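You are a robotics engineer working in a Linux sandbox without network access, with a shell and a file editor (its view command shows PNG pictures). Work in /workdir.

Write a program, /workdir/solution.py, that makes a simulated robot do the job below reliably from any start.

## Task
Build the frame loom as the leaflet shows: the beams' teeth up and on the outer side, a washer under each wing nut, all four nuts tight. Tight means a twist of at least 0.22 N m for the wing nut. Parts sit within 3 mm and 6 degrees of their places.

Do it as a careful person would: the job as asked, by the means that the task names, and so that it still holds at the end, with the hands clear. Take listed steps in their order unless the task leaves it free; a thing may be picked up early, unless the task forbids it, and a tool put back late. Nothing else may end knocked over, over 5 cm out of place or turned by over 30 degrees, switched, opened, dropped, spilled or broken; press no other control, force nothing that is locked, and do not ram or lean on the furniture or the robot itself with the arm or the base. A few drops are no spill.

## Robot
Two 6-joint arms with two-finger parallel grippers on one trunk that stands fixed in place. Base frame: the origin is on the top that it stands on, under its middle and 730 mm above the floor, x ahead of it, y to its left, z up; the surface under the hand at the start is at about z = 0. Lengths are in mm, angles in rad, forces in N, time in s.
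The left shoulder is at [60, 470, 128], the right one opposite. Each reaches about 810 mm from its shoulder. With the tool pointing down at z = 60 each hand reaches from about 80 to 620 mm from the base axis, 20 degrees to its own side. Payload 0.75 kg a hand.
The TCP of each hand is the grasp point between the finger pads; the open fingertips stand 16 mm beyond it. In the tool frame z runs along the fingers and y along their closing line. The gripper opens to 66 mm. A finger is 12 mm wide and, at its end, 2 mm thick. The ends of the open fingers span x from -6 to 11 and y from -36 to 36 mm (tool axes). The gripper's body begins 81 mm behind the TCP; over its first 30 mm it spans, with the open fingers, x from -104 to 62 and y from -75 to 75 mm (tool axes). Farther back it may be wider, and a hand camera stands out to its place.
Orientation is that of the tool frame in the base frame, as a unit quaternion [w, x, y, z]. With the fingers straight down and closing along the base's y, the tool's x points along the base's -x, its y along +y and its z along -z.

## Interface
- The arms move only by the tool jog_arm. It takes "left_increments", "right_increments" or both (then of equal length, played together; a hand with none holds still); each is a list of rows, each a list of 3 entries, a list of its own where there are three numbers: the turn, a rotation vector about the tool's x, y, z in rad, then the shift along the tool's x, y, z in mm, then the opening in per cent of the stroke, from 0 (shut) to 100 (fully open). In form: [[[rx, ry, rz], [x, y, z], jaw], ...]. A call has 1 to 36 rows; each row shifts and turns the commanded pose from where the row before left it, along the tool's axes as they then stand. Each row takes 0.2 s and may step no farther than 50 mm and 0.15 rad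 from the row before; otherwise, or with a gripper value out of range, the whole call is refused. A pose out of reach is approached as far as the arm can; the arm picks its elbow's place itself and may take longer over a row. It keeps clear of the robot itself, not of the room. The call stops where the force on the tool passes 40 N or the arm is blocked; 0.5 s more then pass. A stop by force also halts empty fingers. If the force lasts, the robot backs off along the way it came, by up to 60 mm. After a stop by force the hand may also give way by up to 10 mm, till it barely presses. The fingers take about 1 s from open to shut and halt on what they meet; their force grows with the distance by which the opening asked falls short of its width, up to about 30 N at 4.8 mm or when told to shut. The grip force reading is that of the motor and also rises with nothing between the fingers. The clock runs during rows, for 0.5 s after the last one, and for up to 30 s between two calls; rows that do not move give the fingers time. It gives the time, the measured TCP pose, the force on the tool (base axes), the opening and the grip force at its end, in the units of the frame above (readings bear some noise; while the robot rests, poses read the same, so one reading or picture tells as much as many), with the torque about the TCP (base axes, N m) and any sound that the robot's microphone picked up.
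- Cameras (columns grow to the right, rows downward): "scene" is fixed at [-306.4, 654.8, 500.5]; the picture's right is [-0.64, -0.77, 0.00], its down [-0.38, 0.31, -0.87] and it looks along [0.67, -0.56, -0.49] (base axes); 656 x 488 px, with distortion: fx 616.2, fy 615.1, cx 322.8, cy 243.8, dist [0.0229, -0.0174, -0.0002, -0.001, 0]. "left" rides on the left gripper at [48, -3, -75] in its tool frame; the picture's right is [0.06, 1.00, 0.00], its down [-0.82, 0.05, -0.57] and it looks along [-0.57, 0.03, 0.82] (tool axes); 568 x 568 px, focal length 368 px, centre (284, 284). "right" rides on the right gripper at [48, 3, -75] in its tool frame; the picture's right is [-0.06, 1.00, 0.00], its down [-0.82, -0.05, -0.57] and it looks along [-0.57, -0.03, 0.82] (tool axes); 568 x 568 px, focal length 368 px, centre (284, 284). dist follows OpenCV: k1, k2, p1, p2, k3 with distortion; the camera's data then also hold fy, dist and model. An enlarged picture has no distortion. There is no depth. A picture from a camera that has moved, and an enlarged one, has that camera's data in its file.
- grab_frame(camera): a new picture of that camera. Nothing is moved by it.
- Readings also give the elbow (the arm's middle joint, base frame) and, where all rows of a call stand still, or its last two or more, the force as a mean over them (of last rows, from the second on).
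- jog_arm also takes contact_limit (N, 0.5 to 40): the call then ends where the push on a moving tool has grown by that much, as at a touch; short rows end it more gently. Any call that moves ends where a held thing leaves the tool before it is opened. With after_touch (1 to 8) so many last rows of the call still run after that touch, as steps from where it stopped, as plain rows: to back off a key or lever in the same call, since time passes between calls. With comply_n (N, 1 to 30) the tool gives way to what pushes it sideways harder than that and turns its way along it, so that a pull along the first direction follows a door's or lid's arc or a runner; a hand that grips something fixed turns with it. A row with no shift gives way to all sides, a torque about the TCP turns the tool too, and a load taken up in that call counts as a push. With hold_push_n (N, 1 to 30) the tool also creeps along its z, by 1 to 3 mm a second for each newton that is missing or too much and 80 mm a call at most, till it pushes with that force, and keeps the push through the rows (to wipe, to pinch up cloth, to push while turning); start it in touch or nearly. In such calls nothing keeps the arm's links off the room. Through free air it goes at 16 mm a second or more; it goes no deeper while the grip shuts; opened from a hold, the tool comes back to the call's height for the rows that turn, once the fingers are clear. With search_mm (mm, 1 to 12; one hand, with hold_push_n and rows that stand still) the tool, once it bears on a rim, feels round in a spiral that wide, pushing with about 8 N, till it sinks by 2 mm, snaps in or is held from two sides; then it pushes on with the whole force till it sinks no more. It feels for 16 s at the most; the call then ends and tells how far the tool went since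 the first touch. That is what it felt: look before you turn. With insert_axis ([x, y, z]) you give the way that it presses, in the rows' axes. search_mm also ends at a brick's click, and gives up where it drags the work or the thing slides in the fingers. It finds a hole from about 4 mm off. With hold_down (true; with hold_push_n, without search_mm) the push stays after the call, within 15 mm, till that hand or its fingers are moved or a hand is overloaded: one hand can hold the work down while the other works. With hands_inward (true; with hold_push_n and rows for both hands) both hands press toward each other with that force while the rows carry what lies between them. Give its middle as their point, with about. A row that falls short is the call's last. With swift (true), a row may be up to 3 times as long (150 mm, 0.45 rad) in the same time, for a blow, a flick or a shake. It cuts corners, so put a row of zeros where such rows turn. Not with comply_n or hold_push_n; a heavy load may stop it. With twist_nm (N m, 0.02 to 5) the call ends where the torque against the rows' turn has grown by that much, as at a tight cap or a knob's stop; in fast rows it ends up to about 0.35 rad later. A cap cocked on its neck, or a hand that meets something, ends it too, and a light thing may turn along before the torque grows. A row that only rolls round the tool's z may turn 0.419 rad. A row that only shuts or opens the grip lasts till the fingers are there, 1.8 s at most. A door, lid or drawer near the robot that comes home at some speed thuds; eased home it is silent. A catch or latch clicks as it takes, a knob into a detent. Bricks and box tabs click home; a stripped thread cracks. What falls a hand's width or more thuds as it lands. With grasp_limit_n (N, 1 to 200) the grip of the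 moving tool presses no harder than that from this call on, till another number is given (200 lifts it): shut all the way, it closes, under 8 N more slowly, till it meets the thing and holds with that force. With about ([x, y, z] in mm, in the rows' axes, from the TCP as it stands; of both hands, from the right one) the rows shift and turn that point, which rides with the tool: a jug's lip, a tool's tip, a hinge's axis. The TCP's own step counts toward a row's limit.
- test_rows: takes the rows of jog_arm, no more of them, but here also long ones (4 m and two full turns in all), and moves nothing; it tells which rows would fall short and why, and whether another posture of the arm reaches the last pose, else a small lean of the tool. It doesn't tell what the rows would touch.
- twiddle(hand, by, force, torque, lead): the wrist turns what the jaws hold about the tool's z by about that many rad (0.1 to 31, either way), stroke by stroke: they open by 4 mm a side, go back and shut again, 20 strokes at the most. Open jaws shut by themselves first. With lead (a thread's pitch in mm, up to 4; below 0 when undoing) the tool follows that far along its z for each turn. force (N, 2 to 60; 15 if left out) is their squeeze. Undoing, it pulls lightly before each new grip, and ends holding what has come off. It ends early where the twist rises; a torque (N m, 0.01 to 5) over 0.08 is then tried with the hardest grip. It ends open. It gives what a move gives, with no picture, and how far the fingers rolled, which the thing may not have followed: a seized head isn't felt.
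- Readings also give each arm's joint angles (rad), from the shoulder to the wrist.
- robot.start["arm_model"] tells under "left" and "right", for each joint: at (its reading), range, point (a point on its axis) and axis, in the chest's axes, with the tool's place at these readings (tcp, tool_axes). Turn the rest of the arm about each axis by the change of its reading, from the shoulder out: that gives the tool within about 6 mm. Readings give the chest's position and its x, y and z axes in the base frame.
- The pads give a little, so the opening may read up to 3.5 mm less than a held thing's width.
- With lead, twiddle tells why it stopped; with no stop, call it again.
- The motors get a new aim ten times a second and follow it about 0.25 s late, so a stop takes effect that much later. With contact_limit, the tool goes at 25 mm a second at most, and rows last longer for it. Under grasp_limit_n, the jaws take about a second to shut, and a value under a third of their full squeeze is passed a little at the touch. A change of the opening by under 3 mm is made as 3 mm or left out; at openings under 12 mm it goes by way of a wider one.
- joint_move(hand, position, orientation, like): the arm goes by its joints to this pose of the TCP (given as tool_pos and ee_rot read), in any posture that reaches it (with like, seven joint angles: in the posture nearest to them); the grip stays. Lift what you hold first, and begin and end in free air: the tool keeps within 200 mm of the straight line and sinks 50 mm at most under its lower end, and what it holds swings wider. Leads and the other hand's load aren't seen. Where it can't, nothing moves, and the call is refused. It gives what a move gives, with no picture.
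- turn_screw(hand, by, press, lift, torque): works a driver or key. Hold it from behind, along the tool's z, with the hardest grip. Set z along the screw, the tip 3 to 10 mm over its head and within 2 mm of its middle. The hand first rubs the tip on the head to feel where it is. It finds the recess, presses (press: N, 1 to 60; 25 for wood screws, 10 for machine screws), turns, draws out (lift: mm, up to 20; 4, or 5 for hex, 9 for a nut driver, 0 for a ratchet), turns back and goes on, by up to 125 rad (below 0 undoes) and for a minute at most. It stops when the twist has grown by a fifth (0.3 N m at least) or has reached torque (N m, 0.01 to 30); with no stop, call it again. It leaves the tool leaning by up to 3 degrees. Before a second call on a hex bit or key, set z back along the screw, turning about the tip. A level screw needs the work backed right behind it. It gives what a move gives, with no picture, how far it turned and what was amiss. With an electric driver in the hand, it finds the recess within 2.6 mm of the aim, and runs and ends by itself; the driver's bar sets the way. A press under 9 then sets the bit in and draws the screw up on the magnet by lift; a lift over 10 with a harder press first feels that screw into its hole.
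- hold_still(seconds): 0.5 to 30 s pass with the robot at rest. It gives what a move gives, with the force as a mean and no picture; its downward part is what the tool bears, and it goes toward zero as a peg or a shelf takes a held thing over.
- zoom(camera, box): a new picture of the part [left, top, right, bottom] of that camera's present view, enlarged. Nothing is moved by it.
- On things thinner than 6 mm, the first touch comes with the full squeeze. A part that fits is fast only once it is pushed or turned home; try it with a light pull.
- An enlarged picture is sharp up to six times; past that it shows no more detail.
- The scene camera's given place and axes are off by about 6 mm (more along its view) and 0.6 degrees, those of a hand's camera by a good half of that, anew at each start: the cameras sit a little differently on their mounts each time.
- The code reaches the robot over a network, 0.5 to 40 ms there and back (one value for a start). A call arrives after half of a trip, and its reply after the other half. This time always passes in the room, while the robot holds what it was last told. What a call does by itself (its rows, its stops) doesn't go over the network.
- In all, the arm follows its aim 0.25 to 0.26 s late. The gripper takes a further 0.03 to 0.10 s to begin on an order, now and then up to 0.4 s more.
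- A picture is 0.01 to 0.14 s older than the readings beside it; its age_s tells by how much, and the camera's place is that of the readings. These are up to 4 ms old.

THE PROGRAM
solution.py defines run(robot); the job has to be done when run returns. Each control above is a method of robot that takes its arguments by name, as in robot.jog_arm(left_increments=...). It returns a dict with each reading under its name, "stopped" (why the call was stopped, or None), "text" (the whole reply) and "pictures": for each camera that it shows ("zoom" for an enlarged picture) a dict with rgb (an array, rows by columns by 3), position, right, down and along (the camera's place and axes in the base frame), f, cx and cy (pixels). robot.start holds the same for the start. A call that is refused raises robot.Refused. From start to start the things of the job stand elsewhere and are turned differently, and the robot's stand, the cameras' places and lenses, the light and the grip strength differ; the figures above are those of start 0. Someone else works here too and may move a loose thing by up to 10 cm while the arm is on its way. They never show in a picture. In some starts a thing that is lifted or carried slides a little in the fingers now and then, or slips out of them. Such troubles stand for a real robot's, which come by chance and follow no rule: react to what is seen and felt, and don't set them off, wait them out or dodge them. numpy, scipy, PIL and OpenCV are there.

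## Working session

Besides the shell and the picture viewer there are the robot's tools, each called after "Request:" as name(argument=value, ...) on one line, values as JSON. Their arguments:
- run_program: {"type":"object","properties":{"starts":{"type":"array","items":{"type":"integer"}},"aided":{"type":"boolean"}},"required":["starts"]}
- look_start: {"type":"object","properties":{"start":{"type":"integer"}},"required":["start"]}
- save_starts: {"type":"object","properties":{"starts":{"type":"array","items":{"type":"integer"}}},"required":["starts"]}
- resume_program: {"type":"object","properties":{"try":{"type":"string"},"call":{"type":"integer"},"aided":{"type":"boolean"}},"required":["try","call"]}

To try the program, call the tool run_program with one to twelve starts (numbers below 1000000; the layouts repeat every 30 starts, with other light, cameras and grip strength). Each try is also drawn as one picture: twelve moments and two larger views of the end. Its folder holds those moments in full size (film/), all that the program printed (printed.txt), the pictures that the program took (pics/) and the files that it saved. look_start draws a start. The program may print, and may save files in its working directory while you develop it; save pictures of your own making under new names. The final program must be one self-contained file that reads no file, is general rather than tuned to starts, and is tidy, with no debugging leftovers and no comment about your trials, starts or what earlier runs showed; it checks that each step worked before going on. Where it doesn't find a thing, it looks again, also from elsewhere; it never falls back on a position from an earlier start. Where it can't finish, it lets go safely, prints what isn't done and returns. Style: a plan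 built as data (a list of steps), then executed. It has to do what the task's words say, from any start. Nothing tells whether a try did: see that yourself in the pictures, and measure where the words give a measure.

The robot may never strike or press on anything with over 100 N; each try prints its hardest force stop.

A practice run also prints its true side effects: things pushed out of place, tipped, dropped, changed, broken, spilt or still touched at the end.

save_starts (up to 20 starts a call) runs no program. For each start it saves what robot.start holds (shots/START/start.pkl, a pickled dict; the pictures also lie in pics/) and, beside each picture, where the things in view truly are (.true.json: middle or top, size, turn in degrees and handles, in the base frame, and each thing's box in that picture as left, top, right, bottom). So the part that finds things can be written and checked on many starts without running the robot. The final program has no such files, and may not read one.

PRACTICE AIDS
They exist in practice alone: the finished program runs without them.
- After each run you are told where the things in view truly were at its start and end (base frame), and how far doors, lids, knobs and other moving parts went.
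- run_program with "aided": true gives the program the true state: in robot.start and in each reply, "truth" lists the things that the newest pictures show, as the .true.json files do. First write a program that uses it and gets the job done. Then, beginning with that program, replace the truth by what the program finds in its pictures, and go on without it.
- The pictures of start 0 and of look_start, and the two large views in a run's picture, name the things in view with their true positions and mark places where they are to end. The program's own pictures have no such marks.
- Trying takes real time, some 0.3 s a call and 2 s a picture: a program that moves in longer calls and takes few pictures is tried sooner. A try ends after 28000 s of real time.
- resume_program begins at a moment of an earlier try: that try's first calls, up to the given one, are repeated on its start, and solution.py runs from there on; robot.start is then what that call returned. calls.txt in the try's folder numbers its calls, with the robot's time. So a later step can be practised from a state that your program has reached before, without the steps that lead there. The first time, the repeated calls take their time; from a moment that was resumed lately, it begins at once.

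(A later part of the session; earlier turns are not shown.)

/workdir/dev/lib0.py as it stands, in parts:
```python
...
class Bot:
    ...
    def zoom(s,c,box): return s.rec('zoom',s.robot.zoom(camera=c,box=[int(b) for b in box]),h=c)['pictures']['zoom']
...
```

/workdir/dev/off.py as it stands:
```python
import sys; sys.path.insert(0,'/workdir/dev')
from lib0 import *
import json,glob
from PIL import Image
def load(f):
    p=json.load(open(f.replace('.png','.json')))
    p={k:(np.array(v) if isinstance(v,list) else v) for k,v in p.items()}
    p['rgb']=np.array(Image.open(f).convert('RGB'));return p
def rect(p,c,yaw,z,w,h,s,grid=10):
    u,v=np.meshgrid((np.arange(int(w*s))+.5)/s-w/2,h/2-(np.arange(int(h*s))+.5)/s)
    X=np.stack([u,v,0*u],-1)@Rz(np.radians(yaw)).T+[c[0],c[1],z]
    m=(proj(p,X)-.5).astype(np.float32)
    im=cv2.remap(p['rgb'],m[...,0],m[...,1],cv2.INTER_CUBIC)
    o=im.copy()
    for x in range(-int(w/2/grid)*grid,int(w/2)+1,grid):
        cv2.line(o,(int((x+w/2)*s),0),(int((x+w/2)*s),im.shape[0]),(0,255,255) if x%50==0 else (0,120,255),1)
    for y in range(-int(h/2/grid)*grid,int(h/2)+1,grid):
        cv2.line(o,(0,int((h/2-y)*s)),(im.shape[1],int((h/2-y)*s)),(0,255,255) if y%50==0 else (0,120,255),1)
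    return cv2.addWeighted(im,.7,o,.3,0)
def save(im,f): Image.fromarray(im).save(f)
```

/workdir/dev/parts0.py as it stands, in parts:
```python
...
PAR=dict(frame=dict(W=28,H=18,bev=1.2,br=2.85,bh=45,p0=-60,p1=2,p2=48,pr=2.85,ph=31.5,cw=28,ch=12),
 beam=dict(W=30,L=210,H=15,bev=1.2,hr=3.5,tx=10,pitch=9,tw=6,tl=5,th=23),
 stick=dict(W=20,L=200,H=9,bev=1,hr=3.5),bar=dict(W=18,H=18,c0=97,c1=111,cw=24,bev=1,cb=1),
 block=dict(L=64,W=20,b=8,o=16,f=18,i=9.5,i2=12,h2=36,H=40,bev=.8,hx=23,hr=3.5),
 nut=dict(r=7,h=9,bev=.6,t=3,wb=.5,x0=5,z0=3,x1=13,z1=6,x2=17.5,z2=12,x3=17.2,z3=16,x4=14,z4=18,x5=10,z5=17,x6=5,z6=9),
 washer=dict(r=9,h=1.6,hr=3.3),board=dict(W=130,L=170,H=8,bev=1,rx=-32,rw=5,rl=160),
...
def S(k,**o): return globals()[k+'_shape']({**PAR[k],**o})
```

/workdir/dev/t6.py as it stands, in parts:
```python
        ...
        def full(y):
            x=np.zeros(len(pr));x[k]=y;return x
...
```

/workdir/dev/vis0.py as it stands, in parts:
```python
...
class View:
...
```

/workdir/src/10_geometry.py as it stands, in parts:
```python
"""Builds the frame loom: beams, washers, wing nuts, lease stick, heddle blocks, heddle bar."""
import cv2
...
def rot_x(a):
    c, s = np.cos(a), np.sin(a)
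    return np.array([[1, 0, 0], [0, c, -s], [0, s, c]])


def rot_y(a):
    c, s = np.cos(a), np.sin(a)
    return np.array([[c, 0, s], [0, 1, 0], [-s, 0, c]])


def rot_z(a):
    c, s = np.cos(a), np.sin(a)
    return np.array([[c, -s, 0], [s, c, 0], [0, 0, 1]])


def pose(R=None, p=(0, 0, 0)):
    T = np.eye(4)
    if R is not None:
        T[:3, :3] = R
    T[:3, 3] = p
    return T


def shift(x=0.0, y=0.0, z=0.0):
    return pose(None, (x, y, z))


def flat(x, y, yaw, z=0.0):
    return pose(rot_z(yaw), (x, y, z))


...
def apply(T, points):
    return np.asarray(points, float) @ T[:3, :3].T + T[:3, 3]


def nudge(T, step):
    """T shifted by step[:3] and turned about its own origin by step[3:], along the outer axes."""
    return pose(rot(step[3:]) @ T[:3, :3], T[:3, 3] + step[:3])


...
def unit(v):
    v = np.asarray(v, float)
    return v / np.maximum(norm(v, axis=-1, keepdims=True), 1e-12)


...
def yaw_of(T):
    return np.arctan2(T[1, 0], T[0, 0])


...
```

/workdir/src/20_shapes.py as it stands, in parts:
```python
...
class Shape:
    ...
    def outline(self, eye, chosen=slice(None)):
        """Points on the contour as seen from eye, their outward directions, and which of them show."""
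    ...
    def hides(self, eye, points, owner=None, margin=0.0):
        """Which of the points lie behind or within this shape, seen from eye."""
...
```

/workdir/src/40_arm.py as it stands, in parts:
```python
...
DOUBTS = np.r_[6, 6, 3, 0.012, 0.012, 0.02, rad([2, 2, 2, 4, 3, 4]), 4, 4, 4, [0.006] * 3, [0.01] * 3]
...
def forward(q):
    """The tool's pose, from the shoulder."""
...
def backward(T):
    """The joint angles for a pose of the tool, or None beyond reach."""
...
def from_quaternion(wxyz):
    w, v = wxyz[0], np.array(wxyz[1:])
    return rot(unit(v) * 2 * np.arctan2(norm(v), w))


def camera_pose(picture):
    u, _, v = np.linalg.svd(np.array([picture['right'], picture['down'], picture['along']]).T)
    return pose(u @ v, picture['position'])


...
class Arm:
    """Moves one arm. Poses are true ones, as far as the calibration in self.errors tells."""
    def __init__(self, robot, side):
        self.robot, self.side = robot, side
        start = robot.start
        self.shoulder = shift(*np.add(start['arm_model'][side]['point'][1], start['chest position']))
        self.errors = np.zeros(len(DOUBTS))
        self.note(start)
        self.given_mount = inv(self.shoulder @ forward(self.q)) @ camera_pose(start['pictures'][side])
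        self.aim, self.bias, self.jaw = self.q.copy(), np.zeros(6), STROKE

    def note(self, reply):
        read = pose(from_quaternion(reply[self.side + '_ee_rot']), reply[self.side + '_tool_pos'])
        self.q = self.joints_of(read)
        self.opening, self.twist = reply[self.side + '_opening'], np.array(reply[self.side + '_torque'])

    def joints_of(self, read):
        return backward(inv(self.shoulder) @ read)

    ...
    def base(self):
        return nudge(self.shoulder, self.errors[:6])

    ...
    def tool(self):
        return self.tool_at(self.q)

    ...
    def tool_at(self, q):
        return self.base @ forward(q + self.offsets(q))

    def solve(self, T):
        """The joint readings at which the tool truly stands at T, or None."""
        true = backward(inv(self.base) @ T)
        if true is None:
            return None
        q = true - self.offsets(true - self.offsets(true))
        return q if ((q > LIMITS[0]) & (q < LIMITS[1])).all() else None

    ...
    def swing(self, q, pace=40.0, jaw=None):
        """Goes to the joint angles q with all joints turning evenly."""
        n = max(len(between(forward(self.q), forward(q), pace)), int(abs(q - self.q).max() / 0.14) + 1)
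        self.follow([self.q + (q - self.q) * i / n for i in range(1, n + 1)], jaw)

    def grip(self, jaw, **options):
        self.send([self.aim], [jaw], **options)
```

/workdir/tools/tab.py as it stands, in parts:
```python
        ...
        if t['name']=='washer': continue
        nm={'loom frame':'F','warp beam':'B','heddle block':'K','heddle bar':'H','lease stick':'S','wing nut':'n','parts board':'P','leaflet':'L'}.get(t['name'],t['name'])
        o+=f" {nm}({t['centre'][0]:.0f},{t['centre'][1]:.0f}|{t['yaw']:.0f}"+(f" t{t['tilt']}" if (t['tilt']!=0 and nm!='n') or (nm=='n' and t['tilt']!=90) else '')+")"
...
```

```bash
cd /workdir; cat > dev/t13.py <<'E'
import pickle
for f in ('10_geometry','20_shapes','40_arm'): exec(open(f'/workdir/src/{f}.py').read())
np.set_printoptions(precision=3,suppress=True,linewidth=160)
for h in ('left','right'):
  for s in (3,10,20):
        log=pickle.load(open(f'runs/007_start{s}/log.pkl','rb'));A=[];y=[];A2=[];A3=[]
        for L in log:
            if L['kind']=='grab' and L['h']==h:
                r=L['last'];T=pose(from_quaternion(r[h+'_ee_rot']),r[h+'_tool_pos']);C=camera_pose(L['r']['pics'][h]);q=backward(shift(-60,-470*(1 if h=='left' else -1),-128.1)@T)
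                A.append(np.c_[T[:3,:3],np.eye(3)]);y.append(C[:3,3]-T[:3,3]);A2.append(np.c_[T[:3,:3],T[:3,:3]@rot_z(-q[5])[:,:2]]);A3.append(np.c_[T[:3,:3],np.eye(3),rot_z(q[0])[:,:2]])
            if L['kind']=='zoom' and L['h']==h and s==3: print('zoom',gap(C,camera_pose(L['r']['pics']['zoom'])),{k:L['r']['pics']['zoom'][k] for k in ('f','cx','cy')})
        y=np.concatenate(y)
        for X in (A,A2,A3):
            X=np.vstack(X);x=np.linalg.lstsq(X,y,rcond=None)[0];print(h,s,x,(y-X@x).reshape(-1,3).std(0))
E
python dev/t13.py
```

```text
zoom [0. 0. 0. 0. 0. 0.] {'f': 1493.3, 'cx': 284.0, 'cy': 405.7}
zoom [0. 0. 0. 0. 0. 0.] {'f': 1493.3, 'cx': 284.0, 'cy': 405.7}
left 3 [ 47.917  -2.895 -74.574  -0.875   0.105  -0.047] [0.12  0.168 0.191]
left 3 [ 48.073  -2.948 -74.574   0.493  -0.518] [0.124 0.26  0.266]
left 3 [ 47.895  -2.881 -74.564  -1.087   0.056  -0.038   0.082   0.187] [0.12  0.162 0.191]
left 10 [ 47.927  -2.85  -74.744  -1.187  -0.682  -0.264] [0.126 0.167 0.167]
left 10 [ 48.012  -3.243 -74.552   0.247  -1.057] [0.234 0.311 0.285]
left 10 [ 47.925  -2.791 -74.77   -1.387  -0.815  -0.291   0.038   0.212] [0.123 0.161 0.167]
left 20 [ 47.936  -2.896 -74.774  -0.473   0.909  -0.205] [0.176 0.155 0.129]
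left 20 [ 48.086  -2.818 -74.636   0.896   0.213] [0.223 0.165 0.175]
left 20 [ 47.985  -2.93  -74.765  -0.063   0.878  -0.193  -0.284  -0.259] [0.172 0.15  0.127]
zoom [ 0.  0.  0.  0. -0. -0.] {'f': 1493.3, 'cx': 284.0, 'cy': 405.7}
zoom [0. 0. 0. 0. 0. 0.] {'f': 1493.3, 'cx': 284.0, 'cy': 405.7}
right 3 [ 47.985   2.738 -74.728  -0.166   0.125  -0.116] [0.165 0.148 0.187]
right 3 [ 48.033   2.772 -74.617  -0.065   0.157] [0.163 0.152 0.19 ]
right 3 [ 47.98    2.735 -74.693  -0.359  -0.038  -0.082   0.229  -0.095] [0.163 0.145 0.187]
right 10 [ 47.98    2.974 -74.941  -0.009  -0.119  -0.222] [0.149 0.15  0.136]
right 10 [ 48.02    2.955 -74.729   0.083  -0.015] [0.153 0.15  0.142]
right 10 [ 48.003   2.971 -74.92    0.134   0.223  -0.2    -0.355  -0.019] [0.143 0.149 0.137]
right 20 [ 48.082   2.847 -74.447  -0.02    0.132   0.186] [0.144 0.176 0.134]
right 20 [ 48.106   2.847 -74.614  -0.168   0.045] [0.146 0.172 0.128]
right 20 [ 48.079   2.825 -74.352  -0.336  -0.147   0.276   0.394  -0.135] [0.133 0.17  0.133]
```

```bash
cd /workdir; cat > dev/t14.py <<'E'
import sys,glob; sys.path.insert(0,'/workdir/dev')
from off import load
for f in ('src/10_geometry','dev/vis0'): exec(open(f'/workdir/{f}.py').read())
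np.set_printoptions(precision=2,suppress=True,linewidth=160)
for run in ('007_start10','007_start20','006_start13'):
    o=''
    for f in sorted(glob.glob(f'runs/{run}/pics/*.png'))[3::(2 if '007' in run else 1)]:
        p=load(f);v=View(p);g=v.grey;o+=f"{f.split('/')[-1][:5]}:{g[0]-g[1]:.2f},{g[2]-g[1]:.2f},{np.exp(g.mean()):.0f},m{p['rgb'].mean():.0f} "
    print(o)
E
python dev/t14.py
```

```text
004_l:-0.03,-0.03,133,m111 009_l:-0.03,-0.03,126,m102 013_l:-0.03,-0.03,115,m97 018_l:-0.03,-0.02,121,m94 023_l:-0.02,-0.03,118,m100 028_l:-0.03,-0.02,137,m105 032_l:-0.03,-0.02,120,m96 037_l:-0.03,-0.02,124,m98 042_l:-0.03,-0.02,137,m105 046_l:-0.03,-0.03,136,m108 051_l:-0.02,-0.04,121,m102 056_l:-0.02,-0.03,129,m102 060_l:-0.03,-0.02,131,m105 065_l:-0.03,-0.02,133,m106 069_l:-0.03,-0.03,137,m112 074_l:-0.03,-0.02,121,m93 079_l:-0.02,-0.03,119,m101 083_l:-0.02,-0.03,113,m92 088_l:-0.03,-0.02,121,m95 095_l:-0.02,-0.03,136,m101 098_z:0.02,-0.08,143,m91 101_z:0.02,-0.07,158,m63 108_r:-0.05,0.00,107,m81 112_r:-0.05,0.01,115,m84 117_r:-0.05,0.00,105,m85 121_r:-0.04,-0.01,105,m83 126_r:-0.05,0.00,111,m82 130_r:-0.05,0.00,110,m82 135_r:-0.05,0.01,116,m84 139_r:-0.05,0.01,118,m86 144_r:-0.06,0.01,120,m87 148_r:-0.05,0.00,109,m80 153_r:-0.05,0.00,106,m81 157_r:-0.05,0.00,110,m79 163_r:-0.05,0.00,115,m77 166_z:-0.01,-0.04,171,m115 169_z:0.00,-0.03,78,m72 
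004_l:-0.02,0.03,129,m107 009_l:-0.02,0.03,133,m112 013_l:-0.01,0.02,119,m102 018_l:-0.02,0.03,140,m106 023_l:-0.02,0.02,124,m103 028_l:-0.02,0.03,142,m118 032_l:-0.02,0.03,148,m128 037_l:-0.02,0.02,129,m110 042_l:-0.02,0.03,143,m105 047_l:-0.01,0.02,120,m97 051_l:-0.01,0.02,136,m124 056_l:-0.02,0.03,135,m117 060_l:-0.02,0.02,131,m118 065_l:-0.01,0.02,119,m98 070_l:0.00,0.01,136,m108 074_l:-0.02,0.03,148,m116 079_l:-0.02,0.03,132,m107 084_l:-0.02,0.03,137,m113 088_l:-0.02,0.02,126,m100 095_l:-0.02,0.02,144,m113 098_z:0.04,-0.05,170,m113 101_z:0.03,-0.05,163,m55 108_r:-0.02,0.02,131,m108 112_r:-0.01,0.02,145,m122 117_r:-0.01,0.02,133,m107 121_r:-0.01,0.02,142,m120 126_r:-0.01,0.02,128,m101 130_r:-0.02,0.02,152,m117 135_r:-0.01,0.01,126,m106 139_r:-0.01,0.02,144,m117 144_r:-0.02,0.04,81,m96 148_r:-0.01,0.02,123,m101 153_r:-0.02,0.03,132,m105 157_r:-0.01,0.02,133,m111 163_r:-0.02,0.02,161,m118 166_z:-0.01,0.02,149,m118 169_z:-0.01,0.02,163,m86 
003_z:-0.01,0.01,112,m101 004_z:0.00,0.01,118,m93 007_l:-0.01,0.01,140,m113 009_l:-0.01,0.01,156,m129 011_l:-0.01,0.01,152,m127 014_l:-0.01,0.01,144,m124 016_l:-0.01,0.01,143,m116 018_l:-0.01,0.01,160,m128 022_r:-0.04,0.03,153,m116 023_z:-0.04,0.03,185,m139 025_r:-0.04,0.03,138,m113 026_z:-0.04,0.03,159,m133 029_r:-0.05,0.04,121,m98 030_z:-0.06,0.05,86,m95 032_r:-0.04,0.02,149,m116 033_z:-0.04,0.03,158,m139 035_r:-0.04,0.03,161,m128 
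```

```bash
cd /workdir; python - <<'E'
import re
s=open('src/40_arm.py').read()
s=s.replace("""        self.errors = np.zeros(len(DOUBTS))
        self.note(start)
        self.given_mount = inv(self.shoulder @ forward(self.q)) @ camera_pose(start['pictures'][side])
""","""        hand = 1 if side == 'left' else -1
        self.given_mount = pose(rot_z(rad(90 - 3.43 * hand)) @ rot_x(rad(-35.07)), (48, -2.88 * hand, -74.7))
        self.errors, self.skews, self.grey = np.zeros(len(DOUBTS)), [], None
        self.note(start)
""")
s=s.replace("""        read = pose(from_quaternion(reply[self.side + '_ee_rot']), reply[self.side + '_tool_pos'])
        self.q = self.joints_of(read)
""","""        self.read = pose(from_quaternion(reply[self.side + '_ee_rot']), reply[self.side + '_tool_pos'])
        self.q = self.joints_of(self.read)
""")
s+='''
    def look(self, points=None):
        """A picture from the hand's camera, enlarged round the points if there are any."""
        if points is None:
            picture = self.robot.grab_frame(camera=self.side)['pictures'][self.side]
        else:
            local = apply(inv(self.tool @ self.mount), points)
            at = local[:, :2] / np.maximum(local[:, 2:], 1) * self.lens['f'] + self.lens['cx']
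            half = np.clip(np.ptp(at, axis=0).max() / 2 + 16, 50, self.lens['cx'])
            middle = np.clip((at.min(0) + at.max(0)) / 2, half, 2 * self.lens['cx'] - half)
            box = np.r_[middle - half, middle + half].round().astype(int).tolist()
            picture = self.robot.zoom(camera=self.side, box=box)['pictures']['zoom']
        read = camera_pose(picture) @ inv(self.given_mount)
        self.skews.append(read[:3, 3] - self.read[:3, 3])
        q = self.joints_of(shift(*-np.median(self.skews, 0)) @ read)
        view = View(picture, self.tool_at(q) @ self.mount, self.grey)
        view.q, view.tool = q, self.tool_at(q)
        return view

    def calibrate(self, sights, target, spread):
        """Fits self.errors and the target's pose to sights of it: (joints, pose from the camera, covariance)."""
        def residuals(x):
            self.errors = x[6:] * DOUBTS
            T = nudge(target, root @ x[:6])
            return np.concatenate([w @ gap(T, self.tool_at(q) @ self.mount @ seen)
                                   for (q, seen, _), w in zip(sights, weights)])

        root = np.linalg.cholesky(spread)
        weights = [np.linalg.inv(np.linalg.cholesky(covariance)) for _, _, covariance in sights]
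        x = np.r_[np.zeros(6), self.errors / DOUBTS]
        for _ in range(5):
            r = residuals(x)
            J = np.array([residuals(x + 1e-4 * e) - r for e in np.eye(len(x))]).T / 1e-4
            sizes = norm(r.reshape(-1, 6), axis=1)
            trust = np.repeat(1 / (1 + (sizes / max(6, 2 * np.median(sizes))) ** 4), 6)
            x -= np.linalg.solve(J.T * trust @ J + np.eye(len(x)), J.T * trust @ r + x)
        return nudge(target, root @ x[:6]), norm(residuals(x).reshape(-1, 6), axis=1)
'''
s=s.replace("self.errors, self.skews, self.grey = np.zeros(len(DOUBTS)), [], None\n","self.errors, self.skews, self.grey = np.zeros(len(DOUBTS)), [], None\n        self.lens = {key: start['pictures'][side][key] for key in ('f', 'cx')}\n")
open('src/40_arm.py','w').write(s)
E
cat > src/30_vision.py <<'E'


# ---------------------------------------------------------------- pictures

# hue (degrees), saturation and log brightness, all against the table's grey
ANY = (-9, 9)
COLOURS = {WOOD: ((-68, -46), (0.26, 0.72), ANY), BRASS: ((-100, -67), (0.45, 9), ANY),
           BEAM: ((-45, -22), (0.30, 0.9), ANY), RED: ((-20, 0), (0.40, 9), ANY),
           BLUE: ((118, 168), (0.13, 9), ANY), CAP: ((-50, -22), (0.22, 0.6), (-9, -0.2)),
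           STEEL: (None, (-9, 0.22), (-0.45, 9)), TOOTH: (None, (-9, 0.27), (-0.35, 9)),
           DARK: (None, (-9, 0.3), (-9, -0.5)), SLATE: (None, (-9, 0.12), (-9, -0.3)),
           PAPER: (None, (-9, 0.22), (0.1, 9)), HOLE: (None, ANY, ANY)}
HUED = np.array([COLOURS[stuff][0] is not None for stuff in range(len(COLOURS))])


def within(x, span, soft):
    return np.clip(np.minimum(x - span[0], span[1] - x) / soft + 0.5, 0, 1)


def like(colours, stuff):
    hue, saturation, light = colours
    hues, saturations, lights = COLOURS[stuff]
    score = within(saturation, saturations, 0.1) * within(light, lights, 0.2)
    return score if hues is None else score * within(hue, hues, 6)


class View:
    """A picture with the pose T of its camera."""

    def __init__(self, picture, T, grey):
        self.rgb, self.T = picture['rgb'], T
        self.f, self.c = float(picture['f']), np.array([picture['cx'], picture['cy']]) - 0.5
        self.size = np.array(self.rgb.shape[1::-1])
        self.blurred, self.blocked = {}, np.zeros(self.rgb.shape[:2], bool)
        self.grey = self.table_grey(grey)

    def table_grey(self, usual):
        L = np.log(cv2.resize(self.rgb, None, fx=0.125, fy=0.125, interpolation=cv2.INTER_AREA) + 6.0).reshape(-1, 3)
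        if usual is None:
            return np.median(L[(np.ptp(L, axis=1) < 0.25) & (L.mean(1) > np.log(70))], 0)
        light = (L - usual).mean(1)
        plain = light[(np.ptp(L - usual, axis=1) < 0.045) & (abs(light - 0.05) < 0.33)]
        return usual + np.median(np.r_[plain, np.zeros(len(L) // 25)])

    def smooth(self, sigma):
        if sigma not in self.blurred:
            self.blurred[sigma] = cv2.GaussianBlur(self.rgb.astype(np.float32), (0, 0), sigma)
        return self.blurred[sigma]

    def pixels(self, points):
        local = (points - self.T[:3, 3]) @ self.T[:3, :3]
        return local[..., :2] / np.maximum(local[..., 2:], 1.0) * self.f + self.c, local[..., 2]

    def ground(self, pixels, z):
        """Where the rays of these pixels meet the level z."""
        xy = (np.asarray(pixels, float) - self.c) / self.f
        rays = np.concatenate([xy, np.ones_like(xy[..., :1])], -1) @ self.T[:3, :3].T
        return self.T[:3, 3] + rays * (z - self.T[2, 3]) / np.minimum(rays[..., 2:], -0.02)

    def colours(self, rgb):
        L = np.log(rgb + 6) - self.grey.astype(np.float32)
        u, v = L[..., 0] - L[..., 1], L[..., 2] - L[..., 1]
        return deg(np.arctan2(v, u)), np.hypot(u, v), L.mean(-1)

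    def likeness(self, stuff):
        if 'colours' not in self.blurred:
            self.blurred['colours'] = self.colours(self.smooth(1.4))
        return like(self.blurred['colours'], stuff)

    def paint(self, shape, T, project=None, size=None):
        """A picture of the shape's stuffs, with -1 beside it."""
        canvas = np.full((self.size if size is None else size)[::-1], -1, np.int16)
        for i in np.argsort(-norm(apply(T, shape.middles) - self.T[:3, 3], axis=1)):
            at, depth = (project or self.pixels)(apply(T, shape.corners[i]))
            if depth.min() > 1:
                hull = cv2.convexHull((np.clip(at, -3e4, 3e4) * 8).round().astype(np.int32))
                cv2.fillConvexPoly(canvas, hull, int(shape.stuffs[i]), shift=3)
        return canvas


def find_edges(view, shape, T, reach, blockers, spacing=4.0):
    """Looks along the normals of the shape's contour for the edges in the picture."""
    eye = apply(inv(T), view.T[:3, 3])
    X, out, shows = shape.outline(eye)
    W = apply(T, X)
    at, depth = view.pixels(W)
    along = view.pixels(W + 0.1 * shape.t @ T[:3, :3].T)[0] - at
    dense = np.where((shape.stuff == HOLE) | (shape.kind == SIDE), 2.0, 1.0)
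    k = np.nonzero(shows & (depth > 15) & (at > 3).all(1) & (at < view.size - 4).all(1)
                   & (shape.lot < norm(along, axis=1) * 10 * shape.length * dense / spacing))[0]
    k = k[~view.blocked[at[k, 1].round().astype(int), at[k, 0].round().astype(int)]]
    k = k[~shape.hides(eye, X[k] + 0.3 * out[k], shape.owner[k], -0.1)]
    for other, place in blockers:
        k = k[~other.hides(apply(inv(place), view.T[:3, 3]), apply(inv(place), W[k] + 0.5 * EZ))]
    if len(k) == 0:
        return None
    W, at, stuff, along = W[k], at[k], shape.stuff[k], unit(along[k])
    normal = along[:, ::-1] * [1, -1]
    normal *= np.sign(dot(normal, view.pixels(W + 0.1 * out[k] @ T[:3, :3].T)[0] - at))[:, None]
    pitch = 1.0 if reach < 16 else 2.0
    n = int(np.ceil(reach / pitch)) + 3
    steps = np.arange(-n, n + 1) * pitch
    line = at[:, None] + steps[None, :, None] * normal[:, None]
    profile = sum(cv2.remap(view.smooth(0.7 * pitch), (line + s * along[:, None]).astype(np.float32), None,
                            cv2.INTER_LINEAR, borderMode=cv2.BORDER_REPLICATE) for s in (-1.3, 0, 1.3)) / 3
    colours = view.colours(profile)
    change = (profile[:, 2:] - profile[:, :-2]) / np.exp(view.grey).astype(np.float32)
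    light = change.mean(-1)
    slope = np.sqrt(dot(change, change) - 2.6 * light ** 2)
    inside = np.zeros(profile.shape[:2])
    for s in np.unique(stuff):
        inside[stuff == s] = like([c[stuff == s] for c in colours], s)
    strength = slope[:, 2:-2]
    peak = (strength >= slope[:, 1:-3]) & (strength > slope[:, 3:-1])
    score = peak * strength ** 2 / (strength ** 2 + 0.07 ** 2) * np.maximum(inside[:, 1:-5], inside[:, :-6])
    score *= 1 - 0.9 * HUED[stuff, None] * np.minimum(inside[:, 5:-1], inside[:, 6:])
    score *= (stuff != HOLE)[:, None] | (light[:, 2:-2] < 0)
    best = (score * (0.3 + strength) * np.exp(-(steps[3:-3] / reach) ** 2)).argmax(1)
    rows = np.arange(len(k))
    a, b, c = (slope[rows, best + j] for j in (1, 2, 3))
    offset = steps[best + 3] + pitch * np.clip(0.5 * (a - c) / np.minimum(a - 2 * b + c, -1e-9), -0.5, 0.5)
    weight = np.where(score[rows, best] > 0.2, score[rows, best], 0)
    return dict(k=k, X=X[k], normal=normal, found=at + offset[:, None] * normal, weight=weight, view=view)


def misses(edges, T):
    """Pixel misses along the normals, and their slopes against a nudge of T."""
    view, normal = edges['view'], edges['normal']
    W = apply(T, edges['X'])
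    at, depth = view.pixels(W)
    slope = np.c_[normal, -dot(normal, at - view.c) / view.f] * (view.f / depth)[:, None] @ view.T[:3, :3].T
    return dot(edges['found'] - at, normal), np.hstack([slope, np.cross(W - T[:3, 3], slope)])


def fit(shape, guess, spread, views, reaches, blockers=(), start=None):
    """The pose near guess (covariance: spread) at which the shape's contour lies on the pictures' edges."""
    prior = np.linalg.inv(spread)
    T = guess if start is None else start
    for reach in reaches:
        found = [e for e in (find_edges(view, shape, T, reach, blockers) for view in views) if e]
        if not found:
            return None
        weight = np.concatenate([e['weight'] for e in found])
        for scale in reach * np.array([0.6, 0.4, 0.25, 0.18]):
            miss, J = map(np.concatenate, zip(*[misses(e, T) for e in found]))
            w = weight / (1 + (miss / max(scale, 0.7)) ** 2) ** 2 / max(1.0, 0.3 * reach) ** 2
            H = J.T * w @ J + prior
            T = nudge(T, np.linalg.solve(H, J.T * w @ miss + prior @ gap(T, guess)))
    good = (weight > 0) & (abs(miss) < 1.5)
    return dict(T=T, covariance=np.linalg.inv(H), share=good.mean(), count=good.sum(), edges=found,
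                rms=np.sqrt((miss[good] ** 2).sum() / max(1, good.sum())))


def spread_of(across, up, tilt, turn):
    """A pose's covariance from millimetres and degrees."""
    return np.diag(np.r_[across, across, up, rad([tilt, tilt, turn])] ** 2)


def spread_about(T, centre, mm, degrees):
    """The covariance of T if it swings about centre."""
    A = np.eye(6)
    A[:3, 3:] = np.cross(np.eye(3), T[:3, 3] - centre).T
    return A @ spread_of(mm, mm, degrees, degrees) @ A.T
E
cat > dev/base.py <<'E'
import sys,os,pickle,time,glob,json
sys.path.insert(0,'/workdir/dev')
for _f in sorted(glob.glob('/workdir/src/[1-4]*.py')): exec(compile(open(_f).read(),_f,'exec'))
exec(open('/workdir/dev/parts0.py').read())
np.set_printoptions(precision=2,suppress=True,linewidth=160)
DOWN=np.diag([-1.,1,-1])
def down(p,yaw=0,pitch=0,roll=0): return pose(rot_z(rad(yaw))@DOWN@rot_y(rad(pitch))@rot_x(rad(roll)),p)
def finger_mask(v):
    d=v.likeness(DARK)>.5; d[:185]=False
    return cv2.dilate(cv2.morphologyEx(d.astype(np.uint8),cv2.MORPH_OPEN,np.ones((7,7))),np.ones((9,9)))>0
def draw(v,s,T,im=None,col=(0,255,0),k=1):
    im=cv2.resize(v.rgb,None,fx=k,fy=k,interpolation=cv2.INTER_CUBIC) if im is None else im
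    eye=apply(inv(T),v.T[:3,3]);X,o,m=s.outline(eye);X=X[m];m=~s.hides(eye,X+.2*o[m],s.owner[m],-.1);at,d=v.pixels(apply(T,X[m]))
    for u in np.round((at[d>5]+.5)*k-.5).astype(int):
        if 0<=u[0]<im.shape[1] and 0<=u[1]<im.shape[0]: im[u[1],u[0]]=col
    return im
def sheet(ims,cols,f,size=None):
    from PIL import Image
    ims=[cv2.resize(i,(size,size),interpolation=cv2.INTER_AREA) if size else i for i in ims]
    while len(ims)%cols: ims.append(0*ims[0])
    Image.fromarray(np.vstack([np.hstack(ims[i:i+cols]) for i in range(0,len(ims),cols)])).save(f,quality=90)
class Spy:
    """counts calls so pictures can be matched to files"""
    def __init__(s,r): s.r=r;s.n=0;s.start=r.start;s.Refused=r.Refused;s.last=r.start;s.truth={}
    def __getattr__(s,k):
        f=getattr(s.r,k)
        def g(*a,**o):
            s.n+=1;x=f(*a,**o)
            if 'clock' in x: s.last=x
            s.reply=x
            return x
        return g
E
cat > solution.py <<'E'
exec(open('/workdir/dev/base.py').read())
def aimed(arm,P,dist,yaw,pitch,roll=0,row=120):
    T=down((0,0,0),yaw,pitch,roll);C=T@arm.mount
    ray=C[:3,:3]@unit([0,(row-284)/368,1]);T[:3,3]=np.asarray(P,float)-ray*dist-C[:3,3];return T
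def run(robot):
    robot=Spy(robot);st=int(os.getcwd().split('start')[-1]);rng=np.random.default_rng(st)
    th={}
    for c in ('scene','left','right'):
        for t in json.load(open(f'/workdir/shots/{st}/pics/000_{c}.true.json'))['things']: th[(t['name'],tuple(t['centre']))]=t
    th=list(th.values());f=[t for t in th if t['name']=='loom frame'][0];F=flat(*f['centre'][:2],rad(f['yaw']));FS=S('frame')
    arms={h:Arm(robot,h) for h in ('left','right')};log=[]
    park={'left':down((260,430,230),-10),'right':down((260,-430,230),10)}
    def keep(a,v,tag,**k):
        log.append(dict(tag=tag,side=a.side,rgb=cv2.imencode('.png',v.rgb)[1],f=v.f,c=v.c,T=v.T,q=v.q,tool=v.tool,grey=v.grey,opening=a.opening,errors=a.errors.copy(),**k));pickle.dump(log,open('views.pkl','wb'))
    def go(a,T,up=170):
        q=a.solve(T)
        if q is None or q[4]<.3 or abs(q[3])>1.3: return False
        if a.tool[2,3]<up: a.line(shift(z=up-a.tool[2,3])@a.tool)
        H=a.solve(shift(z=max(0,up-T[2,3]))@T)
        if H is None: return False
        a.swing(H);a.line(T);a.grip(a.jaw);return True
    arms['right'].swing(arms['right'].solve(park['right']))
    for h,a in arms.items():
        head=-45 if h=='left' else 55;sights=[];spread=spread_of(20,.05,.01,6) if h=='left' else spread_of(.3,.05,.01,.05)
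        spots=[((0,0),330,0,10,0),((60,0),250,-55,5,10),((60,0),250,55,0,-10),((100,-60),190,0,-15,0),((-20,-60),200,30,15,15),((-20,-60),200,-30,-5,-18),((110,40),170,70,10,0),((110,40),170,-75,10,0),((60,-80),160,0,20,0),((0,-80),180,10,-20,0)]
        for (u,w),dist,yaw,pitch,roll in spots:
            P=F[:3,3]+[w,u if h=='left' else -u-40,18]
            if not go(a,aimed(a,P,dist,head+yaw,pitch,roll,160),100): print('skip');continue
            v=a.look();v.blocked=finger_mask(v)
            if a.grey is None: a.grey=v.grey
            wide=len(sights)<3;sp=spread_about(F,v.tool[:3,3],8,4)
            r=fit(FS,F,sp,[v],[40,40,24,15,8,4,3,3] if wide else [24,15,8,4,3,3])
            if not r or r['share']<.6: print('bad',r and r['share']);continue
            sights.append((v.q,inv(v.T)@r['T'],r['covariance']+spread_about(F,v.tool[:3,3],.15,.03)))
            e=gap(F,r['T']);e[:3]+=np.cross(e[3:],P-F[:3,3]);keep(a,v,'frame',pose=r['T'])
            F2,res=a.calibrate(sights,flat(*F[:2,3],yaw_of(F)),spread)
            if h=='left': F=F2
            print(h,'share %.2f'%r['share'],'pred err',e*[1,1,1,57,57,57],'res',res.round(1))
        print(h,a.errors[:3],deg(a.errors[3:12]),a.errors[12:15],deg(a.errors[15:]),F[:3,3],deg(yaw_of(F)))
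        log.append(dict(tag='cal',side=h,errors=a.errors.copy(),F=F))
        go(a,park[h])
        for jaw in (66,40,20,8):
            a.grip(jaw);a.grip(jaw);v=a.look(apply(a.tool,[[0,-jaw/2-12,16],[0,jaw/2+12,16],[0,0,-20]]));keep(a,v,'finger')
        a.grip(66)
        names=('warp beam','lease stick','heddle bar') if h=='left' else ('heddle block','wing nut','washer','parts board')
        for name in names:
            c=[t for t in th if t['name']==name];c.sort(key=lambda t:norm(np.subtract(t['centre'],a.shoulder[:3,3]+[250,0,0])))
            for t in c[:2 if name=='wing nut' else 1]:
                P=np.array(t['centre'],float);big=max(t['size'])>100;hd=deg(np.arctan2(*(P-a.shoulder[:3,3])[1::-1]));R=max(t['size'])/2
                for yaw,pitch,roll in ((0,10,0),(-70,0,0),(70,0,0),(0,-25,0),(-120,-10,0),(120,-10,0)):
                    if not go(a,aimed(a,P,240 if big else 165,hd+yaw,pitch,roll,140),110): continue
                    v=a.look(None if big else P+R*1.1*np.r_[np.eye(3),-np.eye(3)]);keep(a,v,name,truth=t)
        # settle test
        for i in range(8):
            ang=rng.uniform(-1,.2)*(1 if h=='left' else -1);r=rng.uniform(280,540);p=a.shoulder[:3,3]+[r*np.cos(ang),r*np.sin(ang),0];p[2]=110;p[0]=min(p[0],450)
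            T=down(p,deg(ang)+rng.uniform(-60,60));go(a,shift(z=20)@T,170);o=''
            for k in range(6):
                a.line(T,10);e=gap(T,a.tool);o+=' %.1f,%.1f,%.1f/%.1f'%(e[0],e[1],e[2],deg(norm(e[3:])))
            print('r%d'%r,o,'|',end='')
            for k in range(1,5):
                T2=shift(z=-4*k)@T;a.line(T2,10);e=gap(T2,a.tool);print(' %.1f,%.1f,%.1f'%tuple(e[:3]),end='')
            print()
        go(a,park[h])
    L,R=arms.values()
    for yaw in (0,90,180):
        go(L,down((300,130,200),yaw-90 if yaw<180 else 80))
        go(R,aimed(R,(300,130,270),330,90,-45,0,200),200);v=R.look();keep(R,v,'hand',other=L.tool)
    print('clock',robot.last['clock'])
E
python - <<'E'
exec(open('/workdir/dev/base.py').read())
class R: start=pickle.load(open('/workdir/shots/0/start.pkl','rb'))
for h in('left','right'): print(np.round(Arm(R,h).given_mount,3).T.tolist())
for k in PAR: print(k,len(S(k).X),len(S(k).skin))
E
```

```text
[[0.06, 0.998, 0.0, 0.0], [-0.817, 0.049, -0.575, 0.0], [-0.574, 0.034, 0.818, 0.0], [48.0, -2.88, -74.7, 1.0]]
[[-0.06, 0.998, 0.0, 0.0], [-0.817, -0.049, -0.575, 0.0], [-0.574, -0.034, 0.818, 0.0], [48.0, 2.88, -74.7, 1.0]]
frame 4832 1419
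beam 1936 585
stick 1000 236
bar 1380 370
block 2188 290
nut 1158 121
washer 622 49
board 1912 495
finger 586 82
```

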